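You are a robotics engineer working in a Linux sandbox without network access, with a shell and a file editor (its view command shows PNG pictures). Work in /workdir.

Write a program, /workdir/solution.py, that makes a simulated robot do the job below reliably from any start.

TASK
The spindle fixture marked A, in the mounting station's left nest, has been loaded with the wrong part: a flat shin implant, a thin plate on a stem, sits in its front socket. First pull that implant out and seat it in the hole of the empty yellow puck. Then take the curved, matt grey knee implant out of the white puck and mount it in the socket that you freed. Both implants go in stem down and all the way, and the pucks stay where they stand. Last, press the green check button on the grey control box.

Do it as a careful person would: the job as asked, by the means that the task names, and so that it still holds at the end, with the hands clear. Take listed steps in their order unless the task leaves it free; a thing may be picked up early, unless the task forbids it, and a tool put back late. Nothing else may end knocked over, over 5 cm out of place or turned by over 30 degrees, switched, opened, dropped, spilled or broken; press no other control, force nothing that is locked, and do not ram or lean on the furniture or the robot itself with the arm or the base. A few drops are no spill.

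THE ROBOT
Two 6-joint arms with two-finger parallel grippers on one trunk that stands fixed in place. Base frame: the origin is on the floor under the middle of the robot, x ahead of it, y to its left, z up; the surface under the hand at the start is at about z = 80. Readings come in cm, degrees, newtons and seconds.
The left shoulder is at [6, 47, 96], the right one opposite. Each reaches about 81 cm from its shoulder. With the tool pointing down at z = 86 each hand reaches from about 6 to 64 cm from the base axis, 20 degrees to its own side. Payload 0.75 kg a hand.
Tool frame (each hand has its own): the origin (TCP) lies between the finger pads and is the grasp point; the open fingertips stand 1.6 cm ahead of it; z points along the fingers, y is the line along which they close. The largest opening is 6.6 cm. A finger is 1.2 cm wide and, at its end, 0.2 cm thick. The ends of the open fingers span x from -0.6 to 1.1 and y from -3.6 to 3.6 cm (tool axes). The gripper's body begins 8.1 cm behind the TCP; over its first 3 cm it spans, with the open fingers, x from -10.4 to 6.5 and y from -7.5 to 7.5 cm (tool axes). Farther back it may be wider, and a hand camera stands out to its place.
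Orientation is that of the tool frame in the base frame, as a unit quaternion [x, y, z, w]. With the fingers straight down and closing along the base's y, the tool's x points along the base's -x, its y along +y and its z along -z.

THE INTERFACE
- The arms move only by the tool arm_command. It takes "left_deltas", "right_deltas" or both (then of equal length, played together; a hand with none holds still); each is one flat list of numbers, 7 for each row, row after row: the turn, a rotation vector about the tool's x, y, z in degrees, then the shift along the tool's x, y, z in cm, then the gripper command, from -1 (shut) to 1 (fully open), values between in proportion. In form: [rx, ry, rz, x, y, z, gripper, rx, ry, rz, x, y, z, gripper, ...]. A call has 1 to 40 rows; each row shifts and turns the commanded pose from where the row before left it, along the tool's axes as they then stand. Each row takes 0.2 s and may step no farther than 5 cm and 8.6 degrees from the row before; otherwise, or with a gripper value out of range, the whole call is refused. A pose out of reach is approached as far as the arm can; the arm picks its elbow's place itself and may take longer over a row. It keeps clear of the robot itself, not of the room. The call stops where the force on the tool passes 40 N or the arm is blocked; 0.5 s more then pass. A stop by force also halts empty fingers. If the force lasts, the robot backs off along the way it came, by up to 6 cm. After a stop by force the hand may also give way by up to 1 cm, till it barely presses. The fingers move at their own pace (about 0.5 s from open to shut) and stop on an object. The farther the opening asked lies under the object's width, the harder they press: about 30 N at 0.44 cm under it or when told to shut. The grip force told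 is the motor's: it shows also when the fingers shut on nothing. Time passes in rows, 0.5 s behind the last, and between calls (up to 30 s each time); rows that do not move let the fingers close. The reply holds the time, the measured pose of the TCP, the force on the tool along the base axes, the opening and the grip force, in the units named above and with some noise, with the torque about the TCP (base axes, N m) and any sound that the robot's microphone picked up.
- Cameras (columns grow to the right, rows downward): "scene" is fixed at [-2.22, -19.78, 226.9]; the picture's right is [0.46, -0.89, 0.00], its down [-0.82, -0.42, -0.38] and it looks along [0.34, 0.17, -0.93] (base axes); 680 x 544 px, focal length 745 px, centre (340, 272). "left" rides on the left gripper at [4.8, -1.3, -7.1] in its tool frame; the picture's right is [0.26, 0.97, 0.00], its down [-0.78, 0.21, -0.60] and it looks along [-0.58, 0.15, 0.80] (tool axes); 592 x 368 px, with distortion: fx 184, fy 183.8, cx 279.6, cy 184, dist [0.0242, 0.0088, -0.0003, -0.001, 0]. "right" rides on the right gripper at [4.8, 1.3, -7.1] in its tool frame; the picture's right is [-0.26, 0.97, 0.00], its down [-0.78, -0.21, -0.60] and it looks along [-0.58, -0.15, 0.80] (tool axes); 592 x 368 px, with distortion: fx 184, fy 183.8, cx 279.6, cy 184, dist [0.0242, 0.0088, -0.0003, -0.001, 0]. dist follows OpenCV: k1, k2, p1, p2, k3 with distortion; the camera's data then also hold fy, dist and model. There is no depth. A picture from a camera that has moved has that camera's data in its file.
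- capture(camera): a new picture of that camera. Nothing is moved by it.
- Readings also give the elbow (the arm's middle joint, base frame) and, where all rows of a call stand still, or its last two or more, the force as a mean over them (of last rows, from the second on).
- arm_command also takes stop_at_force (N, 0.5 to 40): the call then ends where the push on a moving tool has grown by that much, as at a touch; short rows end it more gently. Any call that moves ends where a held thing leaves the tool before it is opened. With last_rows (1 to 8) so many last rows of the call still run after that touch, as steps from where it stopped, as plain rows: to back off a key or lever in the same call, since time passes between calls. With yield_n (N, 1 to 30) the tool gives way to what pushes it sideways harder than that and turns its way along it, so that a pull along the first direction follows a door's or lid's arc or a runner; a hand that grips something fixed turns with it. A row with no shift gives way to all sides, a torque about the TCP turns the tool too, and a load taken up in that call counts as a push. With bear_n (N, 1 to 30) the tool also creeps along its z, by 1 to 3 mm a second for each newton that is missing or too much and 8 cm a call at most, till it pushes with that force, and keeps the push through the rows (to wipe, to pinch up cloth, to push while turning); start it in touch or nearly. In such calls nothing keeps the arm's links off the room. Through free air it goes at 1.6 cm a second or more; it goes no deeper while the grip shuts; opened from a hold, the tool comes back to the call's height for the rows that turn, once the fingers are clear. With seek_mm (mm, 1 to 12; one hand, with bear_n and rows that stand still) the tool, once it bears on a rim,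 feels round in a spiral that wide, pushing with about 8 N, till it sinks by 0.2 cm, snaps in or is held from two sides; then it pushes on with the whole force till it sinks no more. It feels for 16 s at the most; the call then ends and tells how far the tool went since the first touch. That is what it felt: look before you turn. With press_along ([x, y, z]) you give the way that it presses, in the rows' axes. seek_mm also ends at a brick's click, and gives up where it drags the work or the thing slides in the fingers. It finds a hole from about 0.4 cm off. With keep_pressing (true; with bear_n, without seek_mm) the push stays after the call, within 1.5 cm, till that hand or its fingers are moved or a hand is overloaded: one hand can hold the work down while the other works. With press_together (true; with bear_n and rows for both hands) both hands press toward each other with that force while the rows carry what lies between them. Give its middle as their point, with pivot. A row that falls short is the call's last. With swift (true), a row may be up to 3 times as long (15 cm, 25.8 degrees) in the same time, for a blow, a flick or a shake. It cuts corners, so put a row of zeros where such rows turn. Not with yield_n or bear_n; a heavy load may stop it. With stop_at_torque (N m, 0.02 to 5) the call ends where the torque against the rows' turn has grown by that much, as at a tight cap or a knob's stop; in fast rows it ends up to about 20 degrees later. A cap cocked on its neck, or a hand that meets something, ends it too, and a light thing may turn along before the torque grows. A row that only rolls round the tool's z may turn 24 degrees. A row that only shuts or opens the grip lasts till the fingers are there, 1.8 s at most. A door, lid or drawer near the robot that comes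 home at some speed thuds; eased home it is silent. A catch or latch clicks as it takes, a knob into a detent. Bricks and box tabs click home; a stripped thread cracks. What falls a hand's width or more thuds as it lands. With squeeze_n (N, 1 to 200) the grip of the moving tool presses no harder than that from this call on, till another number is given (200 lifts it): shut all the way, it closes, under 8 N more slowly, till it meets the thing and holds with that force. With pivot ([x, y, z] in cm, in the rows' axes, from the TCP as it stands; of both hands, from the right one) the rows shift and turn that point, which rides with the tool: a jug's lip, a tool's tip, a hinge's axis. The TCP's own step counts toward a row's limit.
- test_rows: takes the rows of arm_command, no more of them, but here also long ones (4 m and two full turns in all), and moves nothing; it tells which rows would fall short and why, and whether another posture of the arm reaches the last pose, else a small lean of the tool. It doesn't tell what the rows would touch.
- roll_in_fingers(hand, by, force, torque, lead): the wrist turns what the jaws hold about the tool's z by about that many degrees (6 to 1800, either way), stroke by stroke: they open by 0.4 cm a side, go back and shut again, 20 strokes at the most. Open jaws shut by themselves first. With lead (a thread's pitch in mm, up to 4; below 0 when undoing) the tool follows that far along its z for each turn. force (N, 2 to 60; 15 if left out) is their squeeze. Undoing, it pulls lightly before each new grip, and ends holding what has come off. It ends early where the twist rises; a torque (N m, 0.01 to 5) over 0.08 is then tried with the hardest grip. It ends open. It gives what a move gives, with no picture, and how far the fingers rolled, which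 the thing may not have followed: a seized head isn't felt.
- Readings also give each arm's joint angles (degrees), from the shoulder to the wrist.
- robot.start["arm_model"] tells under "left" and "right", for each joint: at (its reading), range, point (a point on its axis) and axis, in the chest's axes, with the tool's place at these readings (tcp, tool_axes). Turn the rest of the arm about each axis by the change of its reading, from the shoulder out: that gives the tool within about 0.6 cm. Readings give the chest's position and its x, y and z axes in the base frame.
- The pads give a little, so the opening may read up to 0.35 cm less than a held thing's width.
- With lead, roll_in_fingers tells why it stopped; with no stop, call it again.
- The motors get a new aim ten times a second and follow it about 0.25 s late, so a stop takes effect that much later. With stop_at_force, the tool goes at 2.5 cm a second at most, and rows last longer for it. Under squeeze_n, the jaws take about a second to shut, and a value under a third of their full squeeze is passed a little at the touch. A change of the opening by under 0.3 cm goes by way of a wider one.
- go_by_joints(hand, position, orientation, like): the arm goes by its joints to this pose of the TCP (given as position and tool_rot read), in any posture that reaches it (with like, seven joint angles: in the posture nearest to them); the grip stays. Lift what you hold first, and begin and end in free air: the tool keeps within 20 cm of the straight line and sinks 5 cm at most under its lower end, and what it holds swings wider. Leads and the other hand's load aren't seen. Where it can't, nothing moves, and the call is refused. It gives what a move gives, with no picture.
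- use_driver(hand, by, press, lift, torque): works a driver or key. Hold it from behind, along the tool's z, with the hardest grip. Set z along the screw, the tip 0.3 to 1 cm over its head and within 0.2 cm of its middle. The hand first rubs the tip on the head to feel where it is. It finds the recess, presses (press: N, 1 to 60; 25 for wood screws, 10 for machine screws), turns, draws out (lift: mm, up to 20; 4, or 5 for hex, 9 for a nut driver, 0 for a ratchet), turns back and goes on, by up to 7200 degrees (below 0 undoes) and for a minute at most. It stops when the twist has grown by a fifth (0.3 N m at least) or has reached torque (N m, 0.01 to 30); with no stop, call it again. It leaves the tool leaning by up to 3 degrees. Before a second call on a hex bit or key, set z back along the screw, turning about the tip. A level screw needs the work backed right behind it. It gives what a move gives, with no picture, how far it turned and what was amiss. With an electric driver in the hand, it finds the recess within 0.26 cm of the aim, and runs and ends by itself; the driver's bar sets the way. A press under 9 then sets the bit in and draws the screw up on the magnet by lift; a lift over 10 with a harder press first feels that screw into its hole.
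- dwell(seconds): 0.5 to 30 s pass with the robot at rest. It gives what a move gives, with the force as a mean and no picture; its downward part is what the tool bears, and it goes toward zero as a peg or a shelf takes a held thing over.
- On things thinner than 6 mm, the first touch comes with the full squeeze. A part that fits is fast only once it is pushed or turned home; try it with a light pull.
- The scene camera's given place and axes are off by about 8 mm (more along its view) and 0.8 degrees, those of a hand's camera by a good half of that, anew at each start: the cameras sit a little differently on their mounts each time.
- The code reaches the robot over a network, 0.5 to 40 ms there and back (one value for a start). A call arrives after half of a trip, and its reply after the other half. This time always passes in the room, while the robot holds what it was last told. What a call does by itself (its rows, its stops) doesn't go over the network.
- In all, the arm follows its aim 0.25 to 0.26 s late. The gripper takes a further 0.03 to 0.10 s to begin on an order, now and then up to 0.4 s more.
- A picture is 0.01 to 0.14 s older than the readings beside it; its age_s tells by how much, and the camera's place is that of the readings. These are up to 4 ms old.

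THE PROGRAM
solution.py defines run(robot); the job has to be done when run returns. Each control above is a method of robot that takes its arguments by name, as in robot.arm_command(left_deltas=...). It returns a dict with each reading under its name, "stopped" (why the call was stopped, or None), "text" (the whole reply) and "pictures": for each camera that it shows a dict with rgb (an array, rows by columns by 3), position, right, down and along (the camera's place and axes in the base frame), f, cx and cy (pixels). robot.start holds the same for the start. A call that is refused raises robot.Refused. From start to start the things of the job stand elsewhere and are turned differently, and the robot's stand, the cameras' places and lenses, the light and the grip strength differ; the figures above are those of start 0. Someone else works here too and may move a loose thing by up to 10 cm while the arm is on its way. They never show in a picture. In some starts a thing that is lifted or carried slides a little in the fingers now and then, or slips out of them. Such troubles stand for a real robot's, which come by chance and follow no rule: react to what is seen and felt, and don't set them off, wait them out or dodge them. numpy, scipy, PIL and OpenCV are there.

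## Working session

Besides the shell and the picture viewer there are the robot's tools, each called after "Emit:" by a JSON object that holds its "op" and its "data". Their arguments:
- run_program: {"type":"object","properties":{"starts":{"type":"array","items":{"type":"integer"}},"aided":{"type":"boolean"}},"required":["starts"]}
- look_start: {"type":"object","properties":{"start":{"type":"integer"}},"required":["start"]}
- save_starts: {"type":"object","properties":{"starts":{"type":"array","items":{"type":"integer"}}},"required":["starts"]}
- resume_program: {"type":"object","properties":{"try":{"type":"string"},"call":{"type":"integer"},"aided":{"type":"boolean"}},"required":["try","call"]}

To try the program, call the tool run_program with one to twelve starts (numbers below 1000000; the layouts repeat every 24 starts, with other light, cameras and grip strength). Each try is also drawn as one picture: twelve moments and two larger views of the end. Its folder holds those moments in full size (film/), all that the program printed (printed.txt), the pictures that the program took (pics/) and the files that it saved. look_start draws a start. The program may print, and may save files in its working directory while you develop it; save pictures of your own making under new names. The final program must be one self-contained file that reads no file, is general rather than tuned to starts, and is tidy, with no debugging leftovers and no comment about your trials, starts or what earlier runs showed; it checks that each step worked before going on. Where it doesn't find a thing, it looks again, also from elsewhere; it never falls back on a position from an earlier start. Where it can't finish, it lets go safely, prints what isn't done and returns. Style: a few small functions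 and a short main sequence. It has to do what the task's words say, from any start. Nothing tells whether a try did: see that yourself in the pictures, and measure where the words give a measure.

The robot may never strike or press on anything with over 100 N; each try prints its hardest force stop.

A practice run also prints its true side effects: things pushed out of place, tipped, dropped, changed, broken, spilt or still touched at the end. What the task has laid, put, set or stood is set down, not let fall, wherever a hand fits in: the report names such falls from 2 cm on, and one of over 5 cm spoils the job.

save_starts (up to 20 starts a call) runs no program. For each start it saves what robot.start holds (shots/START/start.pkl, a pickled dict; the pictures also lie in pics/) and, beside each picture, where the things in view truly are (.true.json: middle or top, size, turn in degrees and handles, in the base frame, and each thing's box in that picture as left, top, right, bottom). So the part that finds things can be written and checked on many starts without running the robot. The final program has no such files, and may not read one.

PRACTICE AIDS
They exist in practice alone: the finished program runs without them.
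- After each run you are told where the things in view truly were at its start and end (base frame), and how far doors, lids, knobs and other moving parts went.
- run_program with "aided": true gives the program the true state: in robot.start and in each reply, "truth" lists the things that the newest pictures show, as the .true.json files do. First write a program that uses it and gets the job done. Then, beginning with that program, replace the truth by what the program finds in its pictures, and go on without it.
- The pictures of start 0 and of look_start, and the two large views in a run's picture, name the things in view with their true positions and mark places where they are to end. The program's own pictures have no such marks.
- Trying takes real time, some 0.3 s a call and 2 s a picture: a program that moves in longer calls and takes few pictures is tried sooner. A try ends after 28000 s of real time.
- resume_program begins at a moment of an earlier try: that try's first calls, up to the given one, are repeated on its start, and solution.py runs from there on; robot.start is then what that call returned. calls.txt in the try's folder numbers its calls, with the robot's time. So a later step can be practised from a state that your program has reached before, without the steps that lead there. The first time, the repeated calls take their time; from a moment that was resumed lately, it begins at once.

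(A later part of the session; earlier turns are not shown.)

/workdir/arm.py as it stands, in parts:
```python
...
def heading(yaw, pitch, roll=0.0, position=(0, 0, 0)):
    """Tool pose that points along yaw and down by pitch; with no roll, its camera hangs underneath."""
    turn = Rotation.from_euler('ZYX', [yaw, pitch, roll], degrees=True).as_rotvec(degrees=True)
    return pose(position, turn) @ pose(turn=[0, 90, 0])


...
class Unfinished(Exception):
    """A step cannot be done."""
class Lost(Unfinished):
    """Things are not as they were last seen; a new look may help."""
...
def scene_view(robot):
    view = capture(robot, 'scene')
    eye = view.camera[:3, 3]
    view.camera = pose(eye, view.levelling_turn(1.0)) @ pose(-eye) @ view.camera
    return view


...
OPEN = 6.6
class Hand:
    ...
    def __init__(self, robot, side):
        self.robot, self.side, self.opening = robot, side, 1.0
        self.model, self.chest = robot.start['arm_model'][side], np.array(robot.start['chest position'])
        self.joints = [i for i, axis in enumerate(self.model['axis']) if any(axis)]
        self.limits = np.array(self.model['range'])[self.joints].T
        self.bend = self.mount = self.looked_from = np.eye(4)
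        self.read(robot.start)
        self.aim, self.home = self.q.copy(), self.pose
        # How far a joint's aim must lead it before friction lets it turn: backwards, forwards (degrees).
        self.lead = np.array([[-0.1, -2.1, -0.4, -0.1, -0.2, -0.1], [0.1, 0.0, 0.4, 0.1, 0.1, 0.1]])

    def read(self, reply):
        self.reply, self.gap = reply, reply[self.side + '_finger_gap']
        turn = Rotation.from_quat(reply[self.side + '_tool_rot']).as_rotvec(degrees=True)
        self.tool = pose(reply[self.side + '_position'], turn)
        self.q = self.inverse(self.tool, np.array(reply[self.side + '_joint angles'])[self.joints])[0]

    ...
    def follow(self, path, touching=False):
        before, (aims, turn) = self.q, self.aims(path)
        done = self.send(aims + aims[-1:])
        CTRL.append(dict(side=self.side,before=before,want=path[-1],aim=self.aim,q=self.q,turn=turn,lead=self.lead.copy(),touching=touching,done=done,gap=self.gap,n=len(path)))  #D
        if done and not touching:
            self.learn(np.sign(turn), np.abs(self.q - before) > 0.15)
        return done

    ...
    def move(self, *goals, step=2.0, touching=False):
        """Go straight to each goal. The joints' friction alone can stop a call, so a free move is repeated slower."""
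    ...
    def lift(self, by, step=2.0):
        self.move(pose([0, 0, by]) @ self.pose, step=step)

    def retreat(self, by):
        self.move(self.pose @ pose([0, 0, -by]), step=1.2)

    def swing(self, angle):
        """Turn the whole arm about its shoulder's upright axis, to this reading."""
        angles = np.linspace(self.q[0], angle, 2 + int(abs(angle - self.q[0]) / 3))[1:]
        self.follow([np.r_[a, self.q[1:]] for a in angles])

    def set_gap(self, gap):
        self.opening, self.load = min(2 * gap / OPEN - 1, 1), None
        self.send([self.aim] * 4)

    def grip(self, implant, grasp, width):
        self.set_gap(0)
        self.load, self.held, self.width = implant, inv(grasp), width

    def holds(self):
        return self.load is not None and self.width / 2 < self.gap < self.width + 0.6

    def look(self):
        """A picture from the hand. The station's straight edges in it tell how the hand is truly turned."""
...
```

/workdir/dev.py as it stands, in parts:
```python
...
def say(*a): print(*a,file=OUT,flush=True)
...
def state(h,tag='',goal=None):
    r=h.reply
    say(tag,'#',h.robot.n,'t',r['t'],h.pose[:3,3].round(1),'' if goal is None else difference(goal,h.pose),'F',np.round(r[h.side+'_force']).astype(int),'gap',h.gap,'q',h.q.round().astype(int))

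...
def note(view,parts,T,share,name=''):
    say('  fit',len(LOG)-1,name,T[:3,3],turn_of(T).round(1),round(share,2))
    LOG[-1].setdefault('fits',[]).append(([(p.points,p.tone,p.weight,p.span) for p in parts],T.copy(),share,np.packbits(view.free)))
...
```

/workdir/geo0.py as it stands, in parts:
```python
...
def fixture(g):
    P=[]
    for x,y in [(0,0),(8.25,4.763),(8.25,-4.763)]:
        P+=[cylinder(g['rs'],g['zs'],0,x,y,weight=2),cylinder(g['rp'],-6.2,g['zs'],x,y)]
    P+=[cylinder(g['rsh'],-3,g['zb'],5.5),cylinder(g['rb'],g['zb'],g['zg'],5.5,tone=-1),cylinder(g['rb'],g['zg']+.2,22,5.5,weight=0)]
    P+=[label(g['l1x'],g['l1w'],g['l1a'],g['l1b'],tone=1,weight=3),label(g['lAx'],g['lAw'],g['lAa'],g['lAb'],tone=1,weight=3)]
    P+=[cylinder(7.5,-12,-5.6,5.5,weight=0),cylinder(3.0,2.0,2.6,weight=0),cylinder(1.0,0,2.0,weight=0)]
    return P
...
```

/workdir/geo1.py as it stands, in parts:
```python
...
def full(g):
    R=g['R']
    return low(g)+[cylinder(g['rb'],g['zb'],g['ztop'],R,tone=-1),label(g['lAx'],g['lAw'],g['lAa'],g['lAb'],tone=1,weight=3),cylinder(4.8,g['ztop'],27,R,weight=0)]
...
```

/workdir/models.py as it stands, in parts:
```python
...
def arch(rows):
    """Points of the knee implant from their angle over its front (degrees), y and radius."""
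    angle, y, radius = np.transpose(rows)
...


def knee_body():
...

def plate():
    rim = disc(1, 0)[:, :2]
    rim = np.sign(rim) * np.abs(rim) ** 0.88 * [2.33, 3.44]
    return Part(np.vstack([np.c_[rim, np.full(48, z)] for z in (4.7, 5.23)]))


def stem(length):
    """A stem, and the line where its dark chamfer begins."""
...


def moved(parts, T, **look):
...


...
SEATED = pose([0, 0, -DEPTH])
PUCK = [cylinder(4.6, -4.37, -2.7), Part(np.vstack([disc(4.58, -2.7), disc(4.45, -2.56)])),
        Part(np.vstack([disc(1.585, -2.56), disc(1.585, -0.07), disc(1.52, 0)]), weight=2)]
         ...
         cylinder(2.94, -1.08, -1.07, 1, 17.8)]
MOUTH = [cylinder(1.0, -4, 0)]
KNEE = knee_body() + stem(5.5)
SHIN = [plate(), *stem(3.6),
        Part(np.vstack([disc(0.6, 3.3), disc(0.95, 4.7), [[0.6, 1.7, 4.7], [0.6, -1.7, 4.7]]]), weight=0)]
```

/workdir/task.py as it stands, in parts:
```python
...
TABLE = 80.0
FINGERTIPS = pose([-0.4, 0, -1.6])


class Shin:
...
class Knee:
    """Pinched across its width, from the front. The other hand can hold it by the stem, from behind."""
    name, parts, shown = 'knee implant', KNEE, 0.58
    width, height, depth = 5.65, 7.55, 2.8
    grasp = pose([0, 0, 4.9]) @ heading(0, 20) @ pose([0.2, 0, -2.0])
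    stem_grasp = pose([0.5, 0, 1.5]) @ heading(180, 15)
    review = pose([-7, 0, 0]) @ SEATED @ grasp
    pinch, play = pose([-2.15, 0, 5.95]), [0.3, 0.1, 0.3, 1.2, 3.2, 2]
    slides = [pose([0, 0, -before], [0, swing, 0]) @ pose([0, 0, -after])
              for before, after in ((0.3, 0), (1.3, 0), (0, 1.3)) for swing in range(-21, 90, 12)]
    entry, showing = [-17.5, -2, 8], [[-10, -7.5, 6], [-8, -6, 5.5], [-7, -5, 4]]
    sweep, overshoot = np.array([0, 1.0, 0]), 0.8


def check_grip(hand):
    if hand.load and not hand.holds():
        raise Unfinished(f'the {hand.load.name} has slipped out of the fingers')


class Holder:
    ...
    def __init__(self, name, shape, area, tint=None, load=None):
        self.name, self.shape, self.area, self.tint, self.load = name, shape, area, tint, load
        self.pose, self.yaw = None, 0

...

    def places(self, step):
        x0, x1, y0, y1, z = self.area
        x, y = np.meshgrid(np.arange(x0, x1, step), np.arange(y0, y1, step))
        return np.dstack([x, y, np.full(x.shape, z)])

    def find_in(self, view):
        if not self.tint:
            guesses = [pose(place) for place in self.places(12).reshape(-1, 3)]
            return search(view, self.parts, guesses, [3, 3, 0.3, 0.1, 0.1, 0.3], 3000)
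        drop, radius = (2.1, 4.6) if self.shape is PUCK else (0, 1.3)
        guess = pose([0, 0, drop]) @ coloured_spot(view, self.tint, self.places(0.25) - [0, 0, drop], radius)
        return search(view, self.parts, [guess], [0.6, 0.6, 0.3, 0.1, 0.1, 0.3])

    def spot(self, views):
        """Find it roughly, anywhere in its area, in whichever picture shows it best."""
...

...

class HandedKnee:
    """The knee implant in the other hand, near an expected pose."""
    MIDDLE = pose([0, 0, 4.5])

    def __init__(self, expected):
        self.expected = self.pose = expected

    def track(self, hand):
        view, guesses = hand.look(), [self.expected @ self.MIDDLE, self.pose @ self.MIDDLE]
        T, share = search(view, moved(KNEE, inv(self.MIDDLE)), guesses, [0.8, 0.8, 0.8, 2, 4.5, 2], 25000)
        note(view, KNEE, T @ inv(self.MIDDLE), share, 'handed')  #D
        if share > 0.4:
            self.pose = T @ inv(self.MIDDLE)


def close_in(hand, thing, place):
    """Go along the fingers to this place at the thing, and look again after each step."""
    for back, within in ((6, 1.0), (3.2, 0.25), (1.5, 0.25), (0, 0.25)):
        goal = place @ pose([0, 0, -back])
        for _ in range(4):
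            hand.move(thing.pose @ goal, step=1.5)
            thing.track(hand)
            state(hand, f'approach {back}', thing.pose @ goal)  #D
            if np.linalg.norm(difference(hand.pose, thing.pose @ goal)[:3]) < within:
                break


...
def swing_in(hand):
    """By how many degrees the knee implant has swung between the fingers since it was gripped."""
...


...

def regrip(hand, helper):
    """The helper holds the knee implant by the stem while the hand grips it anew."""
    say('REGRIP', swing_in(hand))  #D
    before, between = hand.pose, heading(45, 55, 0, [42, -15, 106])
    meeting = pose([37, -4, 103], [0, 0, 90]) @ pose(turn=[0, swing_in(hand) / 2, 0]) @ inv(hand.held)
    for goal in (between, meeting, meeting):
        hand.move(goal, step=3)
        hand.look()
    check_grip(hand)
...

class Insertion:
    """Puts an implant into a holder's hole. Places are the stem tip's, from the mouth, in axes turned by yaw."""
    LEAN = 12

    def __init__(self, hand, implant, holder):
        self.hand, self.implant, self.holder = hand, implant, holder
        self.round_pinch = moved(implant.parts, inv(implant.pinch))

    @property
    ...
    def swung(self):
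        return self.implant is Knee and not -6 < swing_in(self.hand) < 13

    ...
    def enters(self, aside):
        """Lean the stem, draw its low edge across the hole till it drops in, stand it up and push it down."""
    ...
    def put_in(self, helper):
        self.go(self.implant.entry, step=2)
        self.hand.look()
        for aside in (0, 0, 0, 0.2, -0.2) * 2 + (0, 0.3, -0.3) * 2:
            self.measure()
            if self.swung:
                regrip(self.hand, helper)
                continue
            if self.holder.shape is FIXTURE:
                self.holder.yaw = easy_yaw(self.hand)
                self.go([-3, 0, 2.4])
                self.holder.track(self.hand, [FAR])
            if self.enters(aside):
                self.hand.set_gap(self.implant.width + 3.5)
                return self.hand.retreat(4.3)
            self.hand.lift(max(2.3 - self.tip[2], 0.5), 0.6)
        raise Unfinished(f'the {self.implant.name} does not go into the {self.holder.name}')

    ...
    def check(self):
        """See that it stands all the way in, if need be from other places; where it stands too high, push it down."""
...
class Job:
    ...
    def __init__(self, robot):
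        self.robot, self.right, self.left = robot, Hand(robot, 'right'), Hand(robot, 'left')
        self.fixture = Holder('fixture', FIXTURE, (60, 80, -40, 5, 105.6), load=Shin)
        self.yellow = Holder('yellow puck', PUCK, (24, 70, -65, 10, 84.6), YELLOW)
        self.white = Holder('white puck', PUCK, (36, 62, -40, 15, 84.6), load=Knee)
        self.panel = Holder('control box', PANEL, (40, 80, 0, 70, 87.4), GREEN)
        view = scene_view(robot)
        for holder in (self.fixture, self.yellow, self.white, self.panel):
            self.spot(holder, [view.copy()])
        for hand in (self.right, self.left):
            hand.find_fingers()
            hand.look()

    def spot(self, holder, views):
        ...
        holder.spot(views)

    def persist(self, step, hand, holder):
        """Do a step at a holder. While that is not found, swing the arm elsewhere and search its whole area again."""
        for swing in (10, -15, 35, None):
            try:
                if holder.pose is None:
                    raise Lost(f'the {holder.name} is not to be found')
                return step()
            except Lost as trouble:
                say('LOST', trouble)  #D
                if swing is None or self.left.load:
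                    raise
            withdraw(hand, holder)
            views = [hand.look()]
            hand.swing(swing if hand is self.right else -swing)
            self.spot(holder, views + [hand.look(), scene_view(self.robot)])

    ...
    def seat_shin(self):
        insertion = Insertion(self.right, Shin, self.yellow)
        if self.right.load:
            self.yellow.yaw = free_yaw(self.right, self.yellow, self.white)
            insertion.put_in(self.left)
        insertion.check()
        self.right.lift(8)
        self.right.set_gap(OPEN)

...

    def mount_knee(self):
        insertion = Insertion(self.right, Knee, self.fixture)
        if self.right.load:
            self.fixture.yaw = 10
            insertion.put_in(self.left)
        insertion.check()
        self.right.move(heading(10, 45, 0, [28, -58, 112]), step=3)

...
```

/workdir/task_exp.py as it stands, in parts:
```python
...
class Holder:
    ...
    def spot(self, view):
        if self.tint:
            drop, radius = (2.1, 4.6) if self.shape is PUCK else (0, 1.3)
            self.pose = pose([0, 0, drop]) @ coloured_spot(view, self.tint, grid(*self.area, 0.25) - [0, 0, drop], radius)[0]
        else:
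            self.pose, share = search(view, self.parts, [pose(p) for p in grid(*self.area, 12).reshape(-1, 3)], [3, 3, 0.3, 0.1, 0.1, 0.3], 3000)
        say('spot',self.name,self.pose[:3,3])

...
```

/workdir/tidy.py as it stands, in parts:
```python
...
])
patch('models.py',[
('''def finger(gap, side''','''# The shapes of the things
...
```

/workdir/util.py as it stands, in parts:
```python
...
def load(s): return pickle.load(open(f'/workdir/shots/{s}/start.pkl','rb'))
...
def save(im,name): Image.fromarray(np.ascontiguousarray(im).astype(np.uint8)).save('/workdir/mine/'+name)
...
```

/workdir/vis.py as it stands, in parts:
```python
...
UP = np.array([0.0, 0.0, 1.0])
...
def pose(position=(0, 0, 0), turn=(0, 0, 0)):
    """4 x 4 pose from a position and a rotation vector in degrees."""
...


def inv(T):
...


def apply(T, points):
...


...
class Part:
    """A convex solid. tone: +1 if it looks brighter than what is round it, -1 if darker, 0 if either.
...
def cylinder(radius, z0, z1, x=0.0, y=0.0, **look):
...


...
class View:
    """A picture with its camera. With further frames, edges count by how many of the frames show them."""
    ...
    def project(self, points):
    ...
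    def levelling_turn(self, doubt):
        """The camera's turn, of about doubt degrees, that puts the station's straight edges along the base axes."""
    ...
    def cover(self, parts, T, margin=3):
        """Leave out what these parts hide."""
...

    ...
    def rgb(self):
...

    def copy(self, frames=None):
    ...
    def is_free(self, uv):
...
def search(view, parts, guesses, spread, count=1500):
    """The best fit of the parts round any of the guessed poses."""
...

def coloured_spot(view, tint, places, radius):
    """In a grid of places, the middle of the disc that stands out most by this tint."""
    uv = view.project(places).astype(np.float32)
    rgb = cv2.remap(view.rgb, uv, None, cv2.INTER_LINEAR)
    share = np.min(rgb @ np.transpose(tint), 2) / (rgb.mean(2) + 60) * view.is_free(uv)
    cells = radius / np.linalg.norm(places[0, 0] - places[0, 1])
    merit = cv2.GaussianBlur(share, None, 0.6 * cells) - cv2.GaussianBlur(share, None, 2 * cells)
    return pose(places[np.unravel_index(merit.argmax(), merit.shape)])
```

View /workdir/mine/a.png

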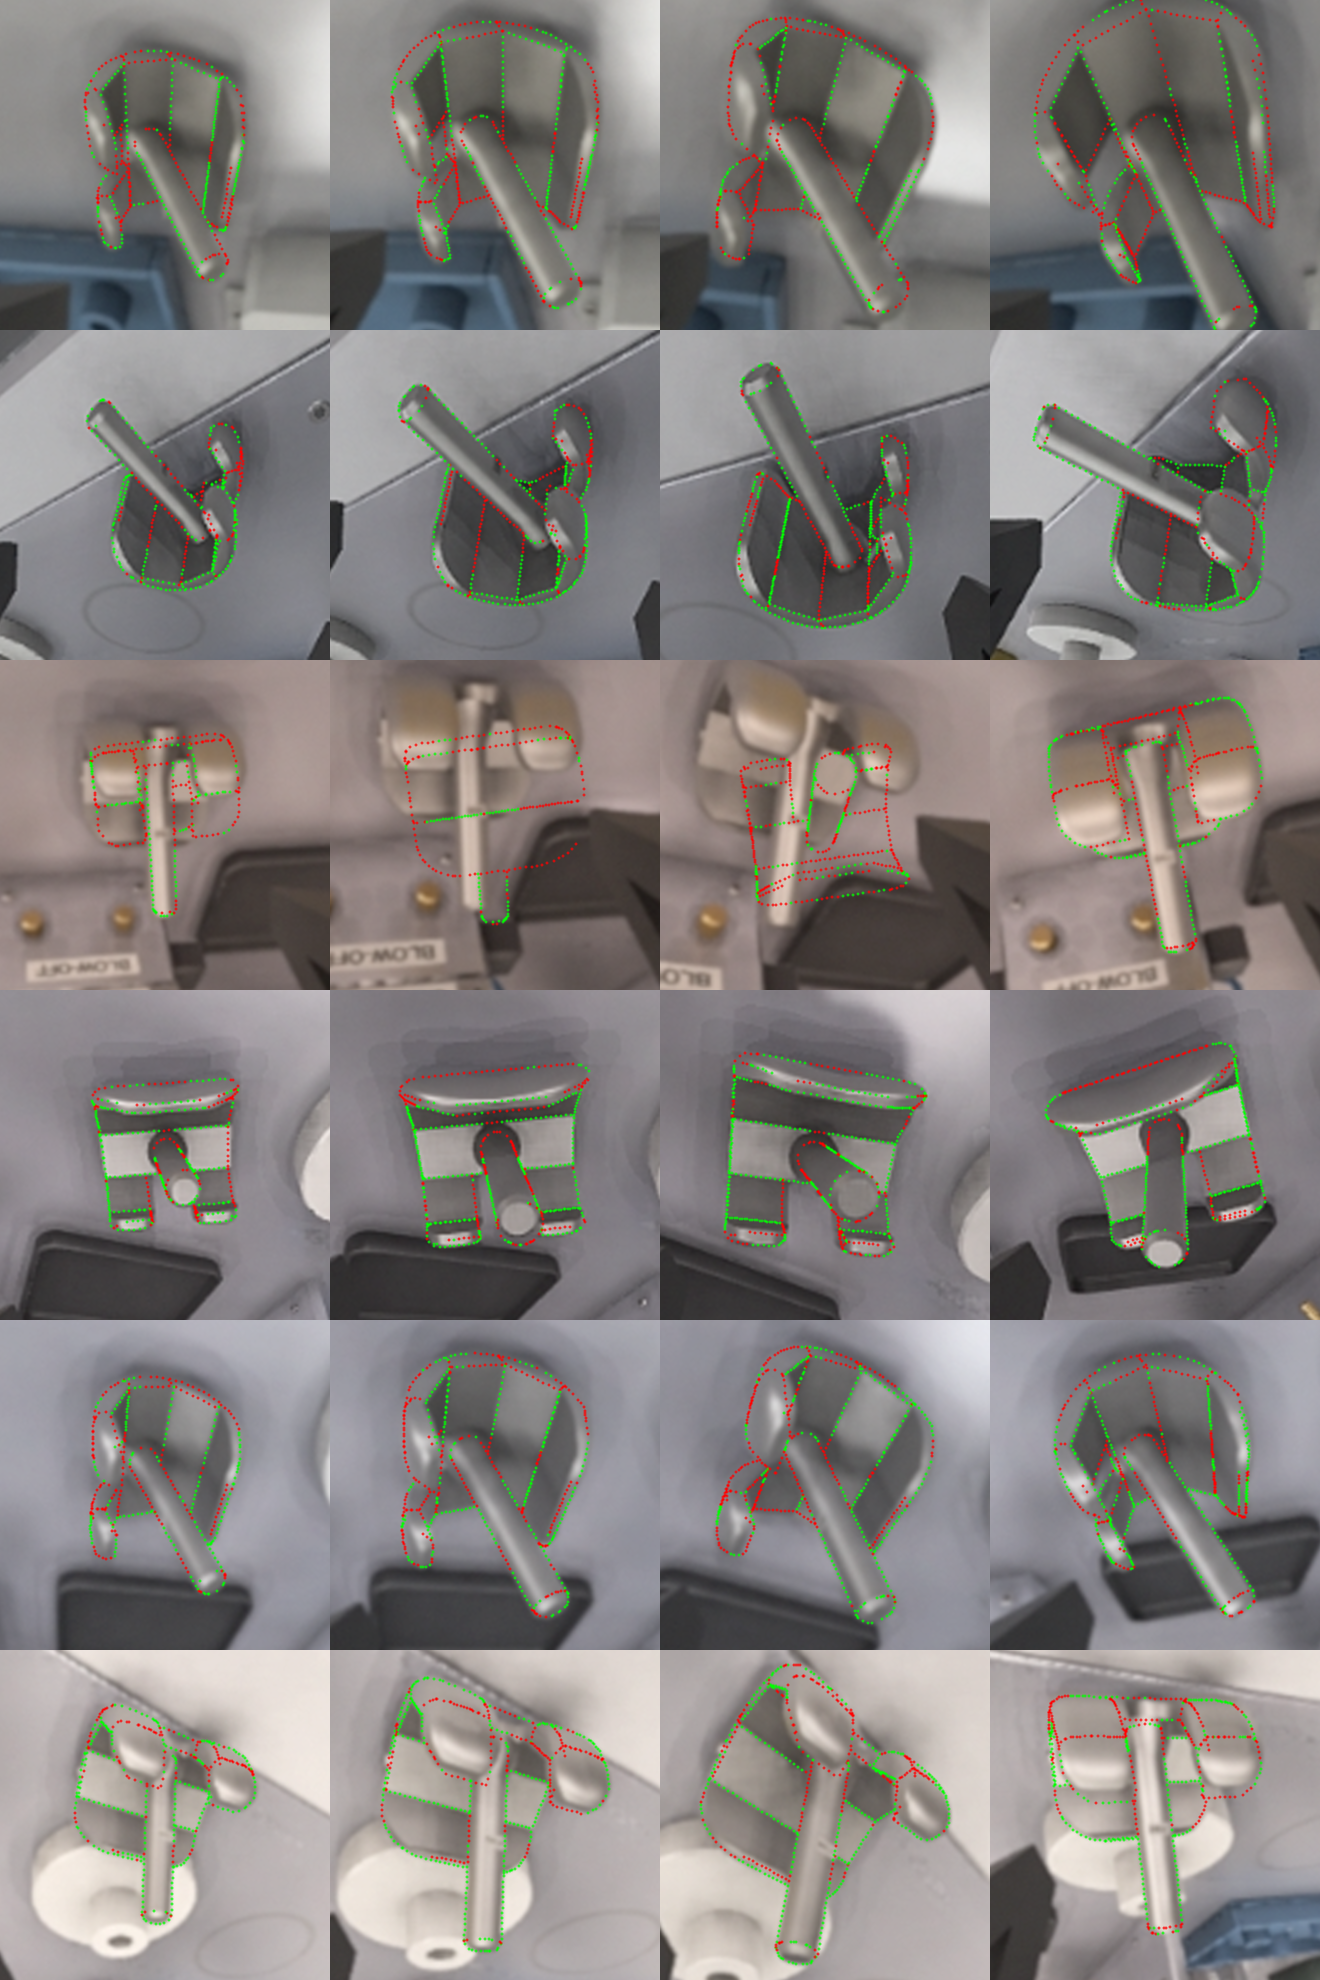

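```bash
cd /workdir; for f in vis models arm task; do cp $f.py ${f}_v49.py; done
python - <<'EOF'
def sub(f,a,b):
    s=open(f).read(); assert s.count(a)==1,(f,a,s.count(a)); open(f,'w').write(s.replace(a,b))

sub('vis.py','''    return pose(places[np.unravel_index(merit.argmax(), merit.shape)])
''','''    return pose(places[np.unravel_index(merit.argmax(), merit.shape)])


def darkened_spot(before, now, places, cells):
    """In a grid of places, the middle of a patch that has clearly darkened between two pictures, or None."""
    uv = now.project(places).astype(np.float32)
    old, new = (cv2.remap(view.rgb, uv, None, cv2.INTER_LINEAR).mean(2) for view in (before, now))
    darker = cv2.GaussianBlur(np.maximum(old - new, 0) / (old + 40) * now.is_free(uv), None, cells)
    say('darker', darker.max(), places[np.unravel_index(darker.argmax(), darker.shape)])  #D
    return places[np.unravel_index(darker.argmax(), darker.shape)] if darker.max() > 0.08 else None
''')
sub('models.py','''def plate():''','''def knee_facets():
    """The arch as it looks from the stem's side: hollow, with five flat faces, the last two of them slit."""
    outer = np.vstack([part.points for part in knee_body()])
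    angle = np.degrees(np.arctan2(outer[:, 0], outer[:, 2] - 4.9)) + 90
    folds = (-34, 1.36, 2.45), (18, 2.95, 2.3), (66, 2.95, 2.24), (114, 2.95, 2.24), (162, 2.95, 2.3), (198, 2.3, 2.35)
    parts = []
    for ends in zip(folds, folds[1:]):
        inner = arch([(a, y, radius) for a, half, radius in ends for y in (-half, -1.05, 1.05, half)])
        facet = np.vstack([inner, outer[(angle > ends[0][0] - 5) & (angle < ends[1][0] + 5)]])
        parts += [Part(facet)] if ends[0][0] < 90 else [Part(facet[side * facet[:, 1] > 1]) for side in (1, -1)]
    return parts


def plate():''')
sub('arm.py','''    def swing(self, angle):
        """Turn the whole arm about its shoulder's upright axis, to this reading."""
        angles = np.linspace(self.q[0], angle, 2 + int(abs(angle - self.q[0]) / 3))[1:]
        self.follow([np.r_[a, self.q[1:]] for a in angles])
''','''    def turn_joint(self, joint, angle, step):
        angles = np.linspace(self.q[joint], angle, 2 + int(abs(angle - self.q[joint]) / step))[1:]
        self.follow([np.r_[self.q[:joint], a, self.q[joint + 1:]] for a in angles])

    def go_home(self):
        self.lift(max(0, 94 - self.pose[2, 3]), 1)
        self.turn_joint(5, 0, 6)
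        self.move(self.home, step=3)
''')
sub('task.py','hand.swing(swing if hand is self.right else -swing)','hand.turn_joint(0, swing if hand is self.right else -swing, 3)')
sub('task.py','''FINGERTIPS = pose([-0.4, 0, -1.6])
''','''FINGERTIPS = pose([-0.4, 0, -1.6])
HALF_TURN = pose(turn=[0, 0, 180])
''')
sub('task.py','''    name, parts, shown = 'knee implant', KNEE, 0.58
''','''    name, parts, hollow, shown = 'knee implant', KNEE, knee_facets() + stem(6.9), 0.58
''')
sub('task.py','''def check_grip(hand):
    if hand.load and not hand.holds():
        raise Unfinished(''','''class TurnedKnee(Knee):
    """The knee implant pinched from behind, where it is just as wide."""
    parts, hollow = moved(Knee.parts, HALF_TURN), moved(Knee.hollow, HALF_TURN)


def grid(x0, x1, y0, y1, z, step):
    x, y = np.meshgrid(np.arange(x0, x1, step), np.arange(y0, y1, step))
    return np.dstack([x, y, np.full(x.shape, z)])


def check_grip(hand):
    if hand.load and not hand.holds():
        raise Lost(''')
sub('task.py','''    def places(self, step):
        x0, x1, y0, y1, z = self.area
        x, y = np.meshgrid(np.arange(x0, x1, step), np.arange(y0, y1, step))
        return np.dstack([x, y, np.full(x.shape, z)])

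''','')
sub('task.py','self.places(12)','grid(*self.area, 12)')
sub('task.py','self.places(0.25)','grid(*self.area, 0.25)')
sub('task.py','self.pose, self.yaw = None, 0','self.pose, self.yaw, self.refilled = None, 0, False')
s=open('task.py').read()
a=s.index('class HandedKnee:'); b=s.index('def close_in')
s=s[:a]+'''class LooseKnee:
    """The knee implant in the other hand or on the table, near an expected pose."""
    MIDDLE = pose([0, 0, 4.5])

    def __init__(self, parts, expected):
        self.parts, self.expected, self.pose = moved(parts, inv(self.MIDDLE)), expected, expected

    def track(self, hand):
        view, guesses = hand.look(), [self.expected @ self.MIDDLE, self.pose @ self.MIDDLE]
        T, share = search(view, self.parts, guesses, [0.8, 0.8, 0.8, 2, 4.5, 2], 25000)
        note(view, self.parts, T, share, 'loose')  #D
        if share > 0.4:
            self.pose = T @ inv(self.MIDDLE)


'''+s[b:]
a=s.index('def regrip('); b=s.index('class Insertion')
s=s[:a]+'''def between(hand):
    """A pose of the hand on its way to the other one, or back."""
    return heading(45 * hand.inward, 55, 0, [42, -15 * hand.inward, 106])


def hold_out(hand):
    """Hold the knee implant out to the other hand; returns where it is then."""
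    meeting = pose([37, -4, 103], [0, 0, 90 * hand.inward]) @ pose(turn=[0, swing_in(hand) / 2, 0]) @ inv(hand.held)
    for goal in (between(hand), meeting, meeting):
        hand.move(goal, step=3)
        hand.look()
    check_grip(hand)
    return hand.pose @ hand.held


def reach_for(hand, parts, expected, grasp):
    hand.move(expected @ grasp @ pose([0, 0, -10]), step=3)
    knee = LooseKnee(parts, expected)
    knee.track(hand)
    close_in(hand, knee, grasp)


def take_over(hand, implant, expected):
    """Pinch the knee implant that the other hand holds."""
    for _ in range(3):
        hand.set_gap(OPEN)
        hand.retreat(7)
        close_in(hand, LooseKnee(implant.parts, expected), Knee.grasp)
        hand.grip(implant, Knee.grasp, Knee.width)
        if hand.holds():
            return
    raise Unfinished('the knee implant cannot be gripped anew')


def part_hands(hand, helper, goal):
    helper.set_gap(OPEN)
    helper.retreat(8)
    helper.move(helper.home, step=3)
    for way in (between(hand), goal):
        hand.move(way, step=3)
        hand.look()


def regrip(hand, helper):
    """The helper holds the knee implant by the stem while the hand grips it anew."""
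    say('REGRIP', swing_in(hand))  #D
    before, implant, expected = hand.pose, hand.load, hold_out(hand)
    reach_for(helper, implant.parts, expected, Knee.stem_grasp)
    helper.grip(implant, Knee.stem_grasp, 1.15)
    state(helper, 'stem gripped')  #D
    if helper.holds():
        take_over(hand, implant, expected)
    part_hands(hand, helper, before)


def hand_over(hand, helper):
    """The hand takes the knee implant from the helper, by the free end of its arch."""
    say('HAND OVER', swing_in(helper))  #D
    implant, expected = Knee if helper.load is TurnedKnee else TurnedKnee, hold_out(helper) @ HALF_TURN
    hand.move(expected @ Knee.grasp @ pose([0, 0, -7]), step=3)
    take_over(hand, implant, expected)
    part_hands(hand, helper, between(hand))


def pick_up(hand, place):
    """Pinch the fallen knee implant from above, by the end of its arch that points up as it rests."""
    hand.move(heading(np.degrees(np.arctan2(*(place - hand.shoulder)[1::-1])), 80, 0, place) @ pose([0, 0, -10]), step=3)
    view, fits = hand.look(), []
    guesses = [pose(place, [0, 0, yaw]) for yaw in range(0, 360, 20)]
    for implant, tilt in ((TurnedKnee, 155), (TurnedKnee, 63), (Knee, 63)):
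        rest = pose(turn=[0, tilt, 0]) @ pose([0, 0, -4.9])
        T, share = search(view, moved(implant.hollow, rest), guesses, [1.3, 1.3, 0.5, 1, 4, 5], 6000)
        fits.append((share, T @ rest, implant, tilt))
    share, T, implant, tilt = max(fits, key=lambda fit: fit[0])
    say('FALLEN', [round(f[0], 2) for f in fits], apply(T, [0, 0, 3.75]), np.degrees(np.arccos(T[2, 2])).round())  #D
    note(view, implant.hollow, T, share, 'fallen')  #D
    if share < 0.42:
        raise Lost('the fallen knee implant is not to be seen')
    grasp = Knee.pinch @ pose(turn=[0, 75 - tilt, 0]) @ inv(Knee.pinch) @ Knee.grasp
    reach_for(hand, implant.hollow, T, grasp)
    hand.grip(implant, grasp, Knee.width)
    state(hand, 'picked')  #D
    check_grip(hand)
    hand.go_home()


'''+s[b:]
open('task.py','w').write(s)
sub('arm.py','''        self.joints = [i''','''        self.inward = 1 if side == 'right' else -1
        self.shoulder = self.chest + self.model['point'][0]
        self.joints = [i''')
sub('task.py','return self.implant is Knee and not','return self.implant is not Shin and not')
sub('task.py','''            if self.enters(aside):
''','''            if self.enters(aside):
                self.holder.refilled = True
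''')
sub('task.py','''        view = scene_view(robot)
        for holder in (self.fixture, self.yellow, self.white, self.panel):
            self.spot(holder, [view.copy()])
''','''        self.first_view, self.knee = scene_view(robot), Knee
        for holder in (self.fixture, self.yellow, self.white, self.panel):
            self.spot(holder, [self.first_view.copy()])
''')
sub('task.py','if swing is None or self.left.load:','if swing is None or self.left.holds():')
sub('task.py','''        if self.right.load:
            self.yellow.yaw =''','''        if not self.yellow.refilled:
            check_grip(self.right)
            self.yellow.yaw =''')
sub('task.py','''    def mount_knee(self):
        insertion = Insertion(self.right, Knee, self.fixture)
        if self.right.load:
            self.fixture.yaw = 10
            insertion.put_in(self.left)
        insertion.check()
''','''    def recover_knee(self):
        """Find where the knee implant has fallen, and get it back into the right hand."""
        for hand in (self.right, self.left):
            hand.set_gap(OPEN)
            hand.go_home()
        view = scene_view(self.robot).cover(PUCK, self.white.pose).cover(PUCK + moved(SHIN, SEATED), self.yellow.pose)
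        place = darkened_spot(self.first_view, view, grid(26, 62, -70, 70, TABLE + 2.9, 0.25), 8)
        if place is None:
            raise Lost('the knee implant has slipped out of the fingers and is not to be found on the table')
        pick_up(self.right if place[1] < 0 else self.left, place)
        (regrip if self.right.load else hand_over)(self.right, self.left)
        self.knee = self.right.load

    def mount_knee(self):
        if not self.fixture.refilled:
            if not self.right.holds():
                self.recover_knee()
            self.fixture.yaw = 10
            Insertion(self.right, self.knee, self.fixture).put_in(self.left)
        Insertion(self.right, self.knee, self.fixture).check()
''')
EOF
python - <<'EOF'
from util import *
s=load(0); print(s['arm_model']['right']['point'], s['arm_model']['right']['axis'])
EOF
cat > t44.py <<'EOF'
from util import *
import pickle
src=''.join(open(f).read() for f in ('vis.py','models.py','arm.py'))+'\ndef say(*a): print(*a)\n'+open('task.py').read()
sv=save; exec(src)
np.set_printoptions(suppress=True,precision=2)
for s in (0,1,2,3,4,5,11,12,14,16):
    L=pickle.load(open(f'runs/049_start{s}/log.pkl','rb'))
    sc=[l for l in L if l['cam']=='scene']
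    if len(sc)<2: print(s,'no'); continue
    vs=[]
    for l in sc[0],sc[-1]:
        v=View(l['pic']); e=v.camera[:3,3]; v.camera=pose(e,v.levelling_turn(1.0))@pose(-e)@v.camera; vs.append(v)
    tr={t['name']:t for t in sc[-1]['truth']}
    for n,t in tr.items():
        if 'puck' in n: vs[1].cover(PUCK,pose([*t['centre'][:2],84.6]))
    print(s,[t['centre'] for n,t in tr.items() if 'knee' in n],end=' ')
    darkened_spot(vs[0],vs[1],grid(26,62,-70,70,82.9,0.25),8)
EOF
python t44.py
```

```text
[[6.0, -47.0, -4.81], [6.0, -47.0, 0.0], [6.0, -47.0, 0.0], [1.71, -47.01, 30.28], [20.67, -46.97, 36.64], [30.16, -46.96, 39.82], [30.09, -46.98, 29.35]] [[0.0, 0.0, 1.0], [-0.0017, 1.0, 0.0], [0.0, 0.0, 0.0], [-0.0017, 1.0, 0.0], [0.9481, 0.0016, 0.318], [-0.0011, 1.0, -0.0019], [-0.0067, -0.0019, -1.0]]Traceback (most recent call last):
  File "/workdir/t44.py", line 15, in <module>
    if 'puck' in n: vs[1].cover(PUCK,pose([*t['centre'][:2],84.6]))
                                            ~^^^^^^^^^^
KeyError: 'centre'
```

```bash
cd /workdir; sed -i "s/t\['centre'\]\[:2\],84.6/t.get('centre',t.get('top'))[:2],84.6/" t44.py; python - <<'EOF'
import pickle
L=pickle.load(open('/workdir/runs/049_start1/log.pkl','rb'))
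print([t for t in [l for l in L if l['cam']=='scene'][-1]['truth'] if 'puck' in t['name']])
EOF
python t44.py
```

```text
[{'name': 'yellow puck socket', 'top': [40.5, -28.4, 82.0], 'size': [1.4, 1.4], 'yaw': -93.0}, {'name': 'carrier puck', 'centre': [40.5, -28.4, 82.3], 'size': [9.2, 9.2, 4.6], 'yaw': -93.0, 'tilt': 0, 'foot_top_z': [80.0, 84.6]}]
0 [] darker 0.16957143 [38.  16.5 82.9]
1 [[52.4, 28.9, 83.7]] darker 0.2572854 [51.75 28.   82.9 ]
2 [[35.2, 13.8, 83.0]] darker 0.19749308 [36.5 14.  82.9]
3 [] darker 0.04047812 [ 28.75 -61.25  82.9 ]
4 [[22.3, 45.9, 3.7]] darker 0.069892526 [ 26.   -66.25  82.9 ]
5 [[50.2, -31.3, 83.7]] darker 0.3235763 [ 49.75 -30.75  82.9 ]
11 [[46.2, -17.3, 83.7]] darker 0.3324956 [ 46.  -16.5  82.9]
12 [[47.3, -26.6, 83.8]] darker 0.2981487 [ 47.   -26.75  82.9 ]
14 [] darker 0.21169113 [ 49.25 -60.75  82.9 ]
16 [[37.2, -13.1, 83.8]] darker 0.31850857 [ 36.75 -13.    82.9 ]
```

```bash
cd /workdir; cat > t40.py <<'EOF'
from dbg import *
ims=[]
for s in (0,14,3,4):
    L=pickle.load(open(f'runs/049_start{s}/log.pkl','rb'))
    sc=[l for l in L if l['cam']=='scene']
    ims.append(sc[-1]['pic']['rgb'])
save(grid(ims,2),'a.png')
EOF
python t40.py
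```

```text
(no output)
```

View /workdir/mine/a.png

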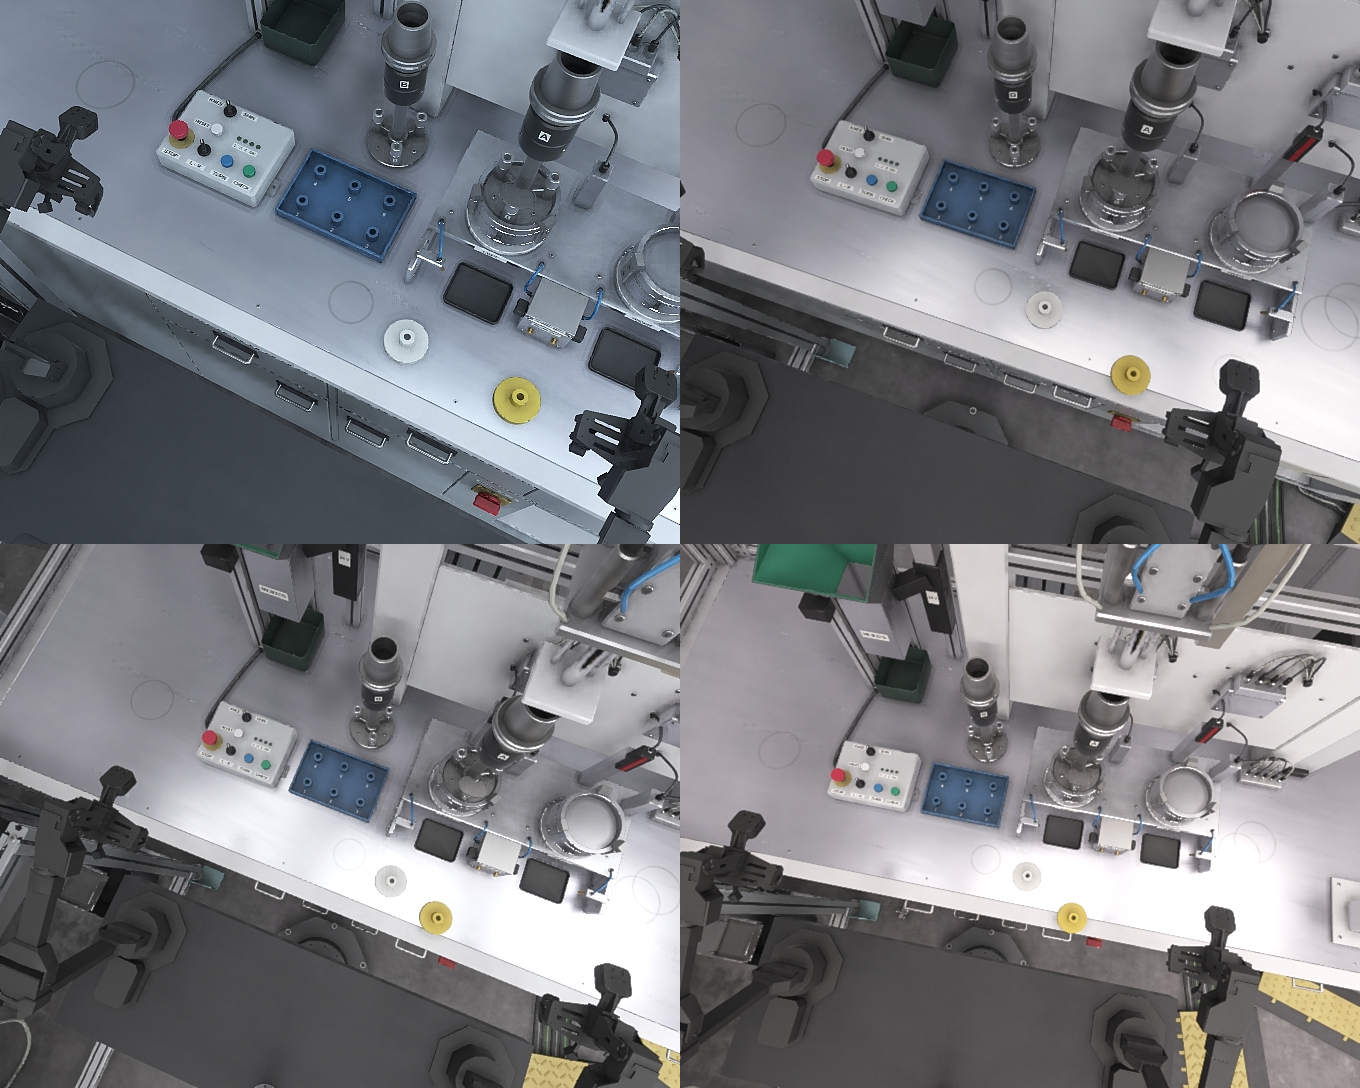

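```bash
cd /workdir; cat > t40.py <<'EOF'
from dbg import *
ims=[]
for s in (0,14,2,16):
    L=pickle.load(open(f'runs/049_start{s}/log.pkl','rb'))
    sc=[l for l in L if l['cam']=='scene']
    ims.append(np.clip(128+2*(sc[-1]['pic']['rgb'].astype(int)-sc[0]['pic']['rgb']),0,255))
save(grid(ims,2),'a.png')
EOF
python t40.py
```

```text
(no output)
```

View /workdir/mine/a.png

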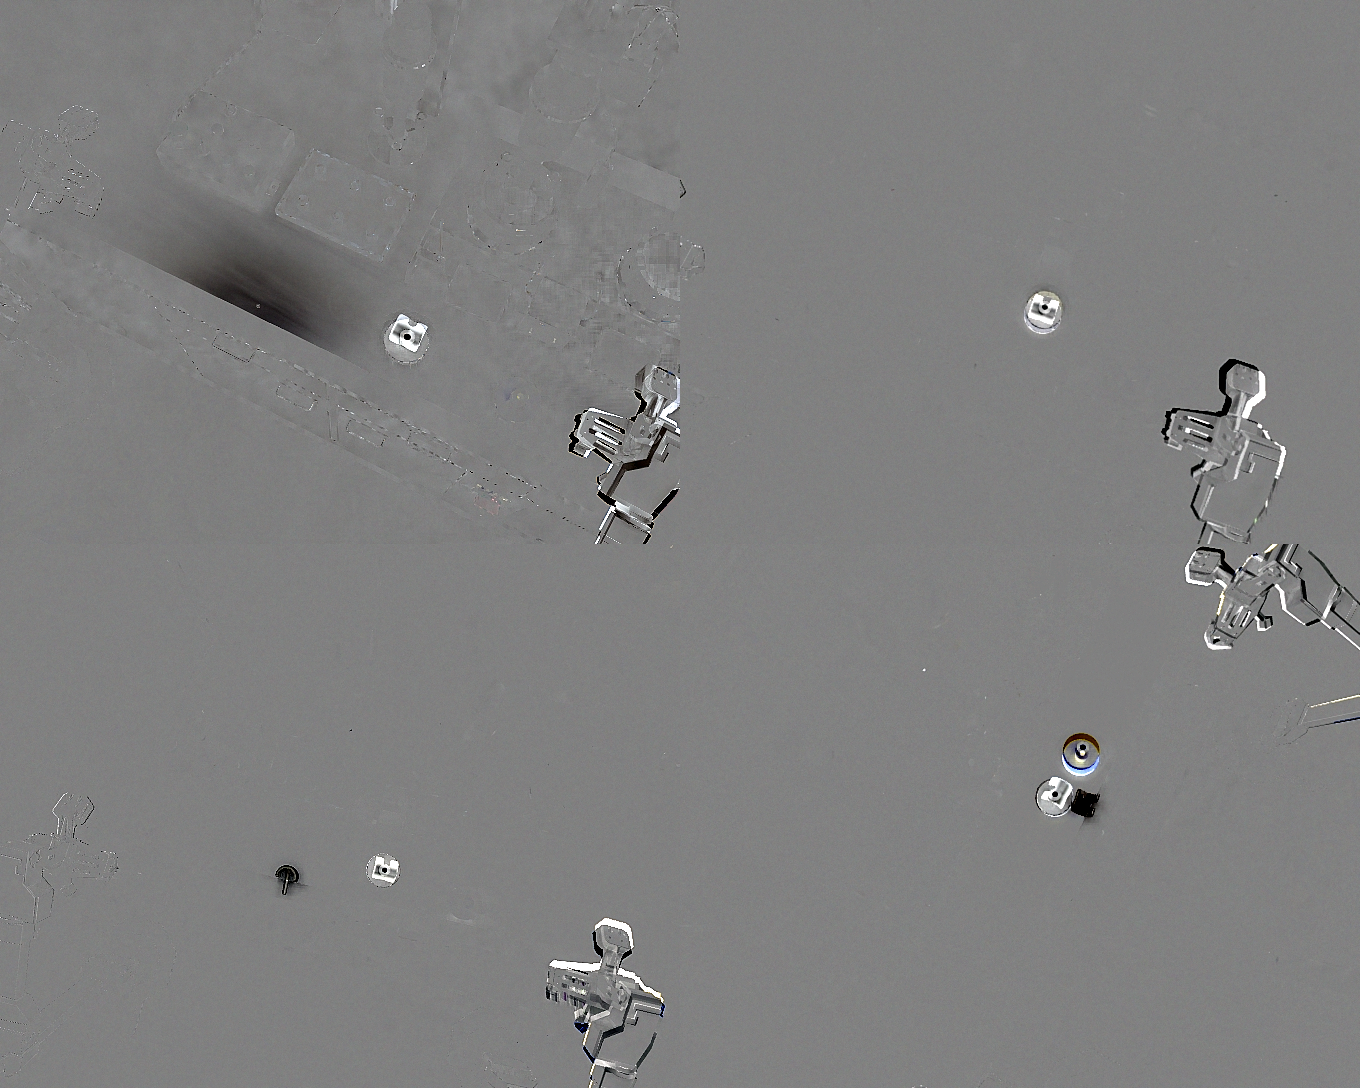

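```bash
cd /workdir; python - <<'EOF'
def sub(f,a,b):
    s=open(f).read(); assert s.count(a)==1,(f,a,s.count(a)); open(f,'w').write(s.replace(a,b))
s=open('vis.py').read(); a=s.index('def coloured_spot')
open('vis.py','w').write(s[:a]+'''def strongest_spot(view, measure, places, radius):
    """In a grid of places, the middle of the disc that stands out most by a measure of the pixels, and by how much."""
    uv = view.project(places).astype(np.float32)
    share = cv2.remap(measure * view.free, uv, None, cv2.INTER_LINEAR)
    cells = radius / np.linalg.norm(places[0, 0] - places[0, 1])
    merit = cv2.GaussianBlur(share, None, 0.6 * cells) - cv2.GaussianBlur(share, None, 2 * cells)
    return places[np.unravel_index(merit.argmax(), merit.shape)], merit.max()
''')
sub('task.py','''        guess = pose([0, 0, drop]) @ coloured_spot(view, self.tint, grid(*self.area, 0.25) - [0, 0, drop], radius)
        return search(view, self.parts, [guess], [0.6''','''        tinted = np.min(view.rgb @ np.transpose(self.tint), 2) / (view.rgb.mean(2) + 60)
        place, _ = strongest_spot(view, tinted, grid(*self.area, 0.25) - drop * UP, radius)
        return search(view, self.parts, [pose(place + drop * UP)], [0.6''')
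sub('task.py','''        for hand in (self.right, self.left):
            hand.set_gap(OPEN)
            hand.go_home()
        view = scene_view(self.robot).cover(PUCK, self.white.pose).cover(PUCK + moved(SHIN, SEATED), self.yellow.pose)
        place = darkened_spot(self.first_view, view, grid(26, 62, -70, 70, TABLE + 2.9, 0.25), 8)
        if place is None:
''','''        for hand in (self.right, self.left):
            hand.set_gap(OPEN)
            hand.go_home()
        view = scene_view(self.robot).cover(PUCK, self.white.pose).cover(PUCK + moved(SHIN, SEATED), self.yellow.pose)
        view.cover(GRIPPER, self.right.home).cover(GRIPPER, self.left.home)
        before, now = self.first_view.rgb.mean(2), view.rgb.mean(2)
        darker = np.maximum(before - now, 0) / (before + 40)
        place, merit = strongest_spot(view, darker, grid(26, 62, -70, 70, TABLE + 2.9, 0.25), 3)
        say('darker', place, merit)  #D
        if merit < 0.08:
''')
sub('models.py','''MOUTH = [cylinder(1.0, -4, 0)]
''','''MOUTH = [cylinder(1.0, -4, 0)]
GRIPPER = [cylinder(9, -30, 2), cylinder(6, -22, -6, -10)]
''')
EOF
cat > t44.py <<'EOF'
from util import *
import pickle
src=''.join(open(f).read() for f in ('vis.py','models.py','arm.py'))+'\ndef say(*a): print(*a)\n'+open('task.py').read()
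G=grid; exec(src)
np.set_printoptions(suppress=True,precision=2)
ims=[]
for s in (0,1,2,3,4,5,11,12,14,16):
    L=pickle.load(open(f'runs/049_start{s}/log.pkl','rb'))
    sc=[l for l in L if l['cam']=='scene']
    vs=[]
    for l in sc[0],sc[-1]:
        v=View(l['pic']); e=v.camera[:3,3]; v.camera=pose(e,v.levelling_turn(1.0))@pose(-e)@v.camera; vs.append(v)
    tr={t['name']:t for t in sc[-1]['truth']}
    for n,t in tr.items():
        if 'puck' in n: vs[1].cover(PUCK,pose([*t.get('centre',t.get('top'))[:2],84.6]))
    for y in (47,-47): vs[1].cover(GRIPPER,heading(0,90,0,[30,y,115.8]))
    before,now=vs[0].rgb.mean(2),vs[1].rgb.mean(2); darker=np.maximum(before-now,0)/(before+40)
    print(s,[t['centre'] for n,t in tr.items() if 'knee' in n],strongest_spot(vs[1],darker,grid(26,62,-70,70,82.9,0.25),3))
    ims.append(vs[1].rgb*(0.5+0.5*vs[1].free[...,None]))
save(G([ims[i] for i in (0,2,8,9)],2),'a.png')
EOF
python t44.py
```

```text
0 [] (array([37.25, 15.  , 82.9 ]), np.float32(0.070698224))
1 [[52.4, 28.9, 83.7]] (array([51.5 , 27.75, 82.9 ]), np.float32(0.20928475))
2 [[35.2, 13.8, 83.0]] (array([36.5, 14. , 82.9]), np.float32(0.175378))
3 [] (array([ 43.5 , -11.25,  82.9 ]), np.float32(0.02797081))
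4 [[22.3, 45.9, 3.7]] (array([27.25, 25.75, 82.9 ]), np.float32(0.042790573))
5 [[50.2, -31.3, 83.7]] (array([ 49.75, -30.75,  82.9 ]), np.float32(0.29183036))
11 [[46.2, -17.3, 83.7]] (array([ 46. , -16.5,  82.9]), np.float32(0.29995942))
12 [[47.3, -26.6, 83.8]] (array([ 47.  , -26.75,  82.9 ]), np.float32(0.27226543))
14 [] (array([ 50.  , -16.25,  82.9 ]), np.float32(0.028348174))
16 [[37.2, -13.1, 83.8]] (array([ 36.75, -13.  ,  82.9 ]), np.float32(0.28463185))
```

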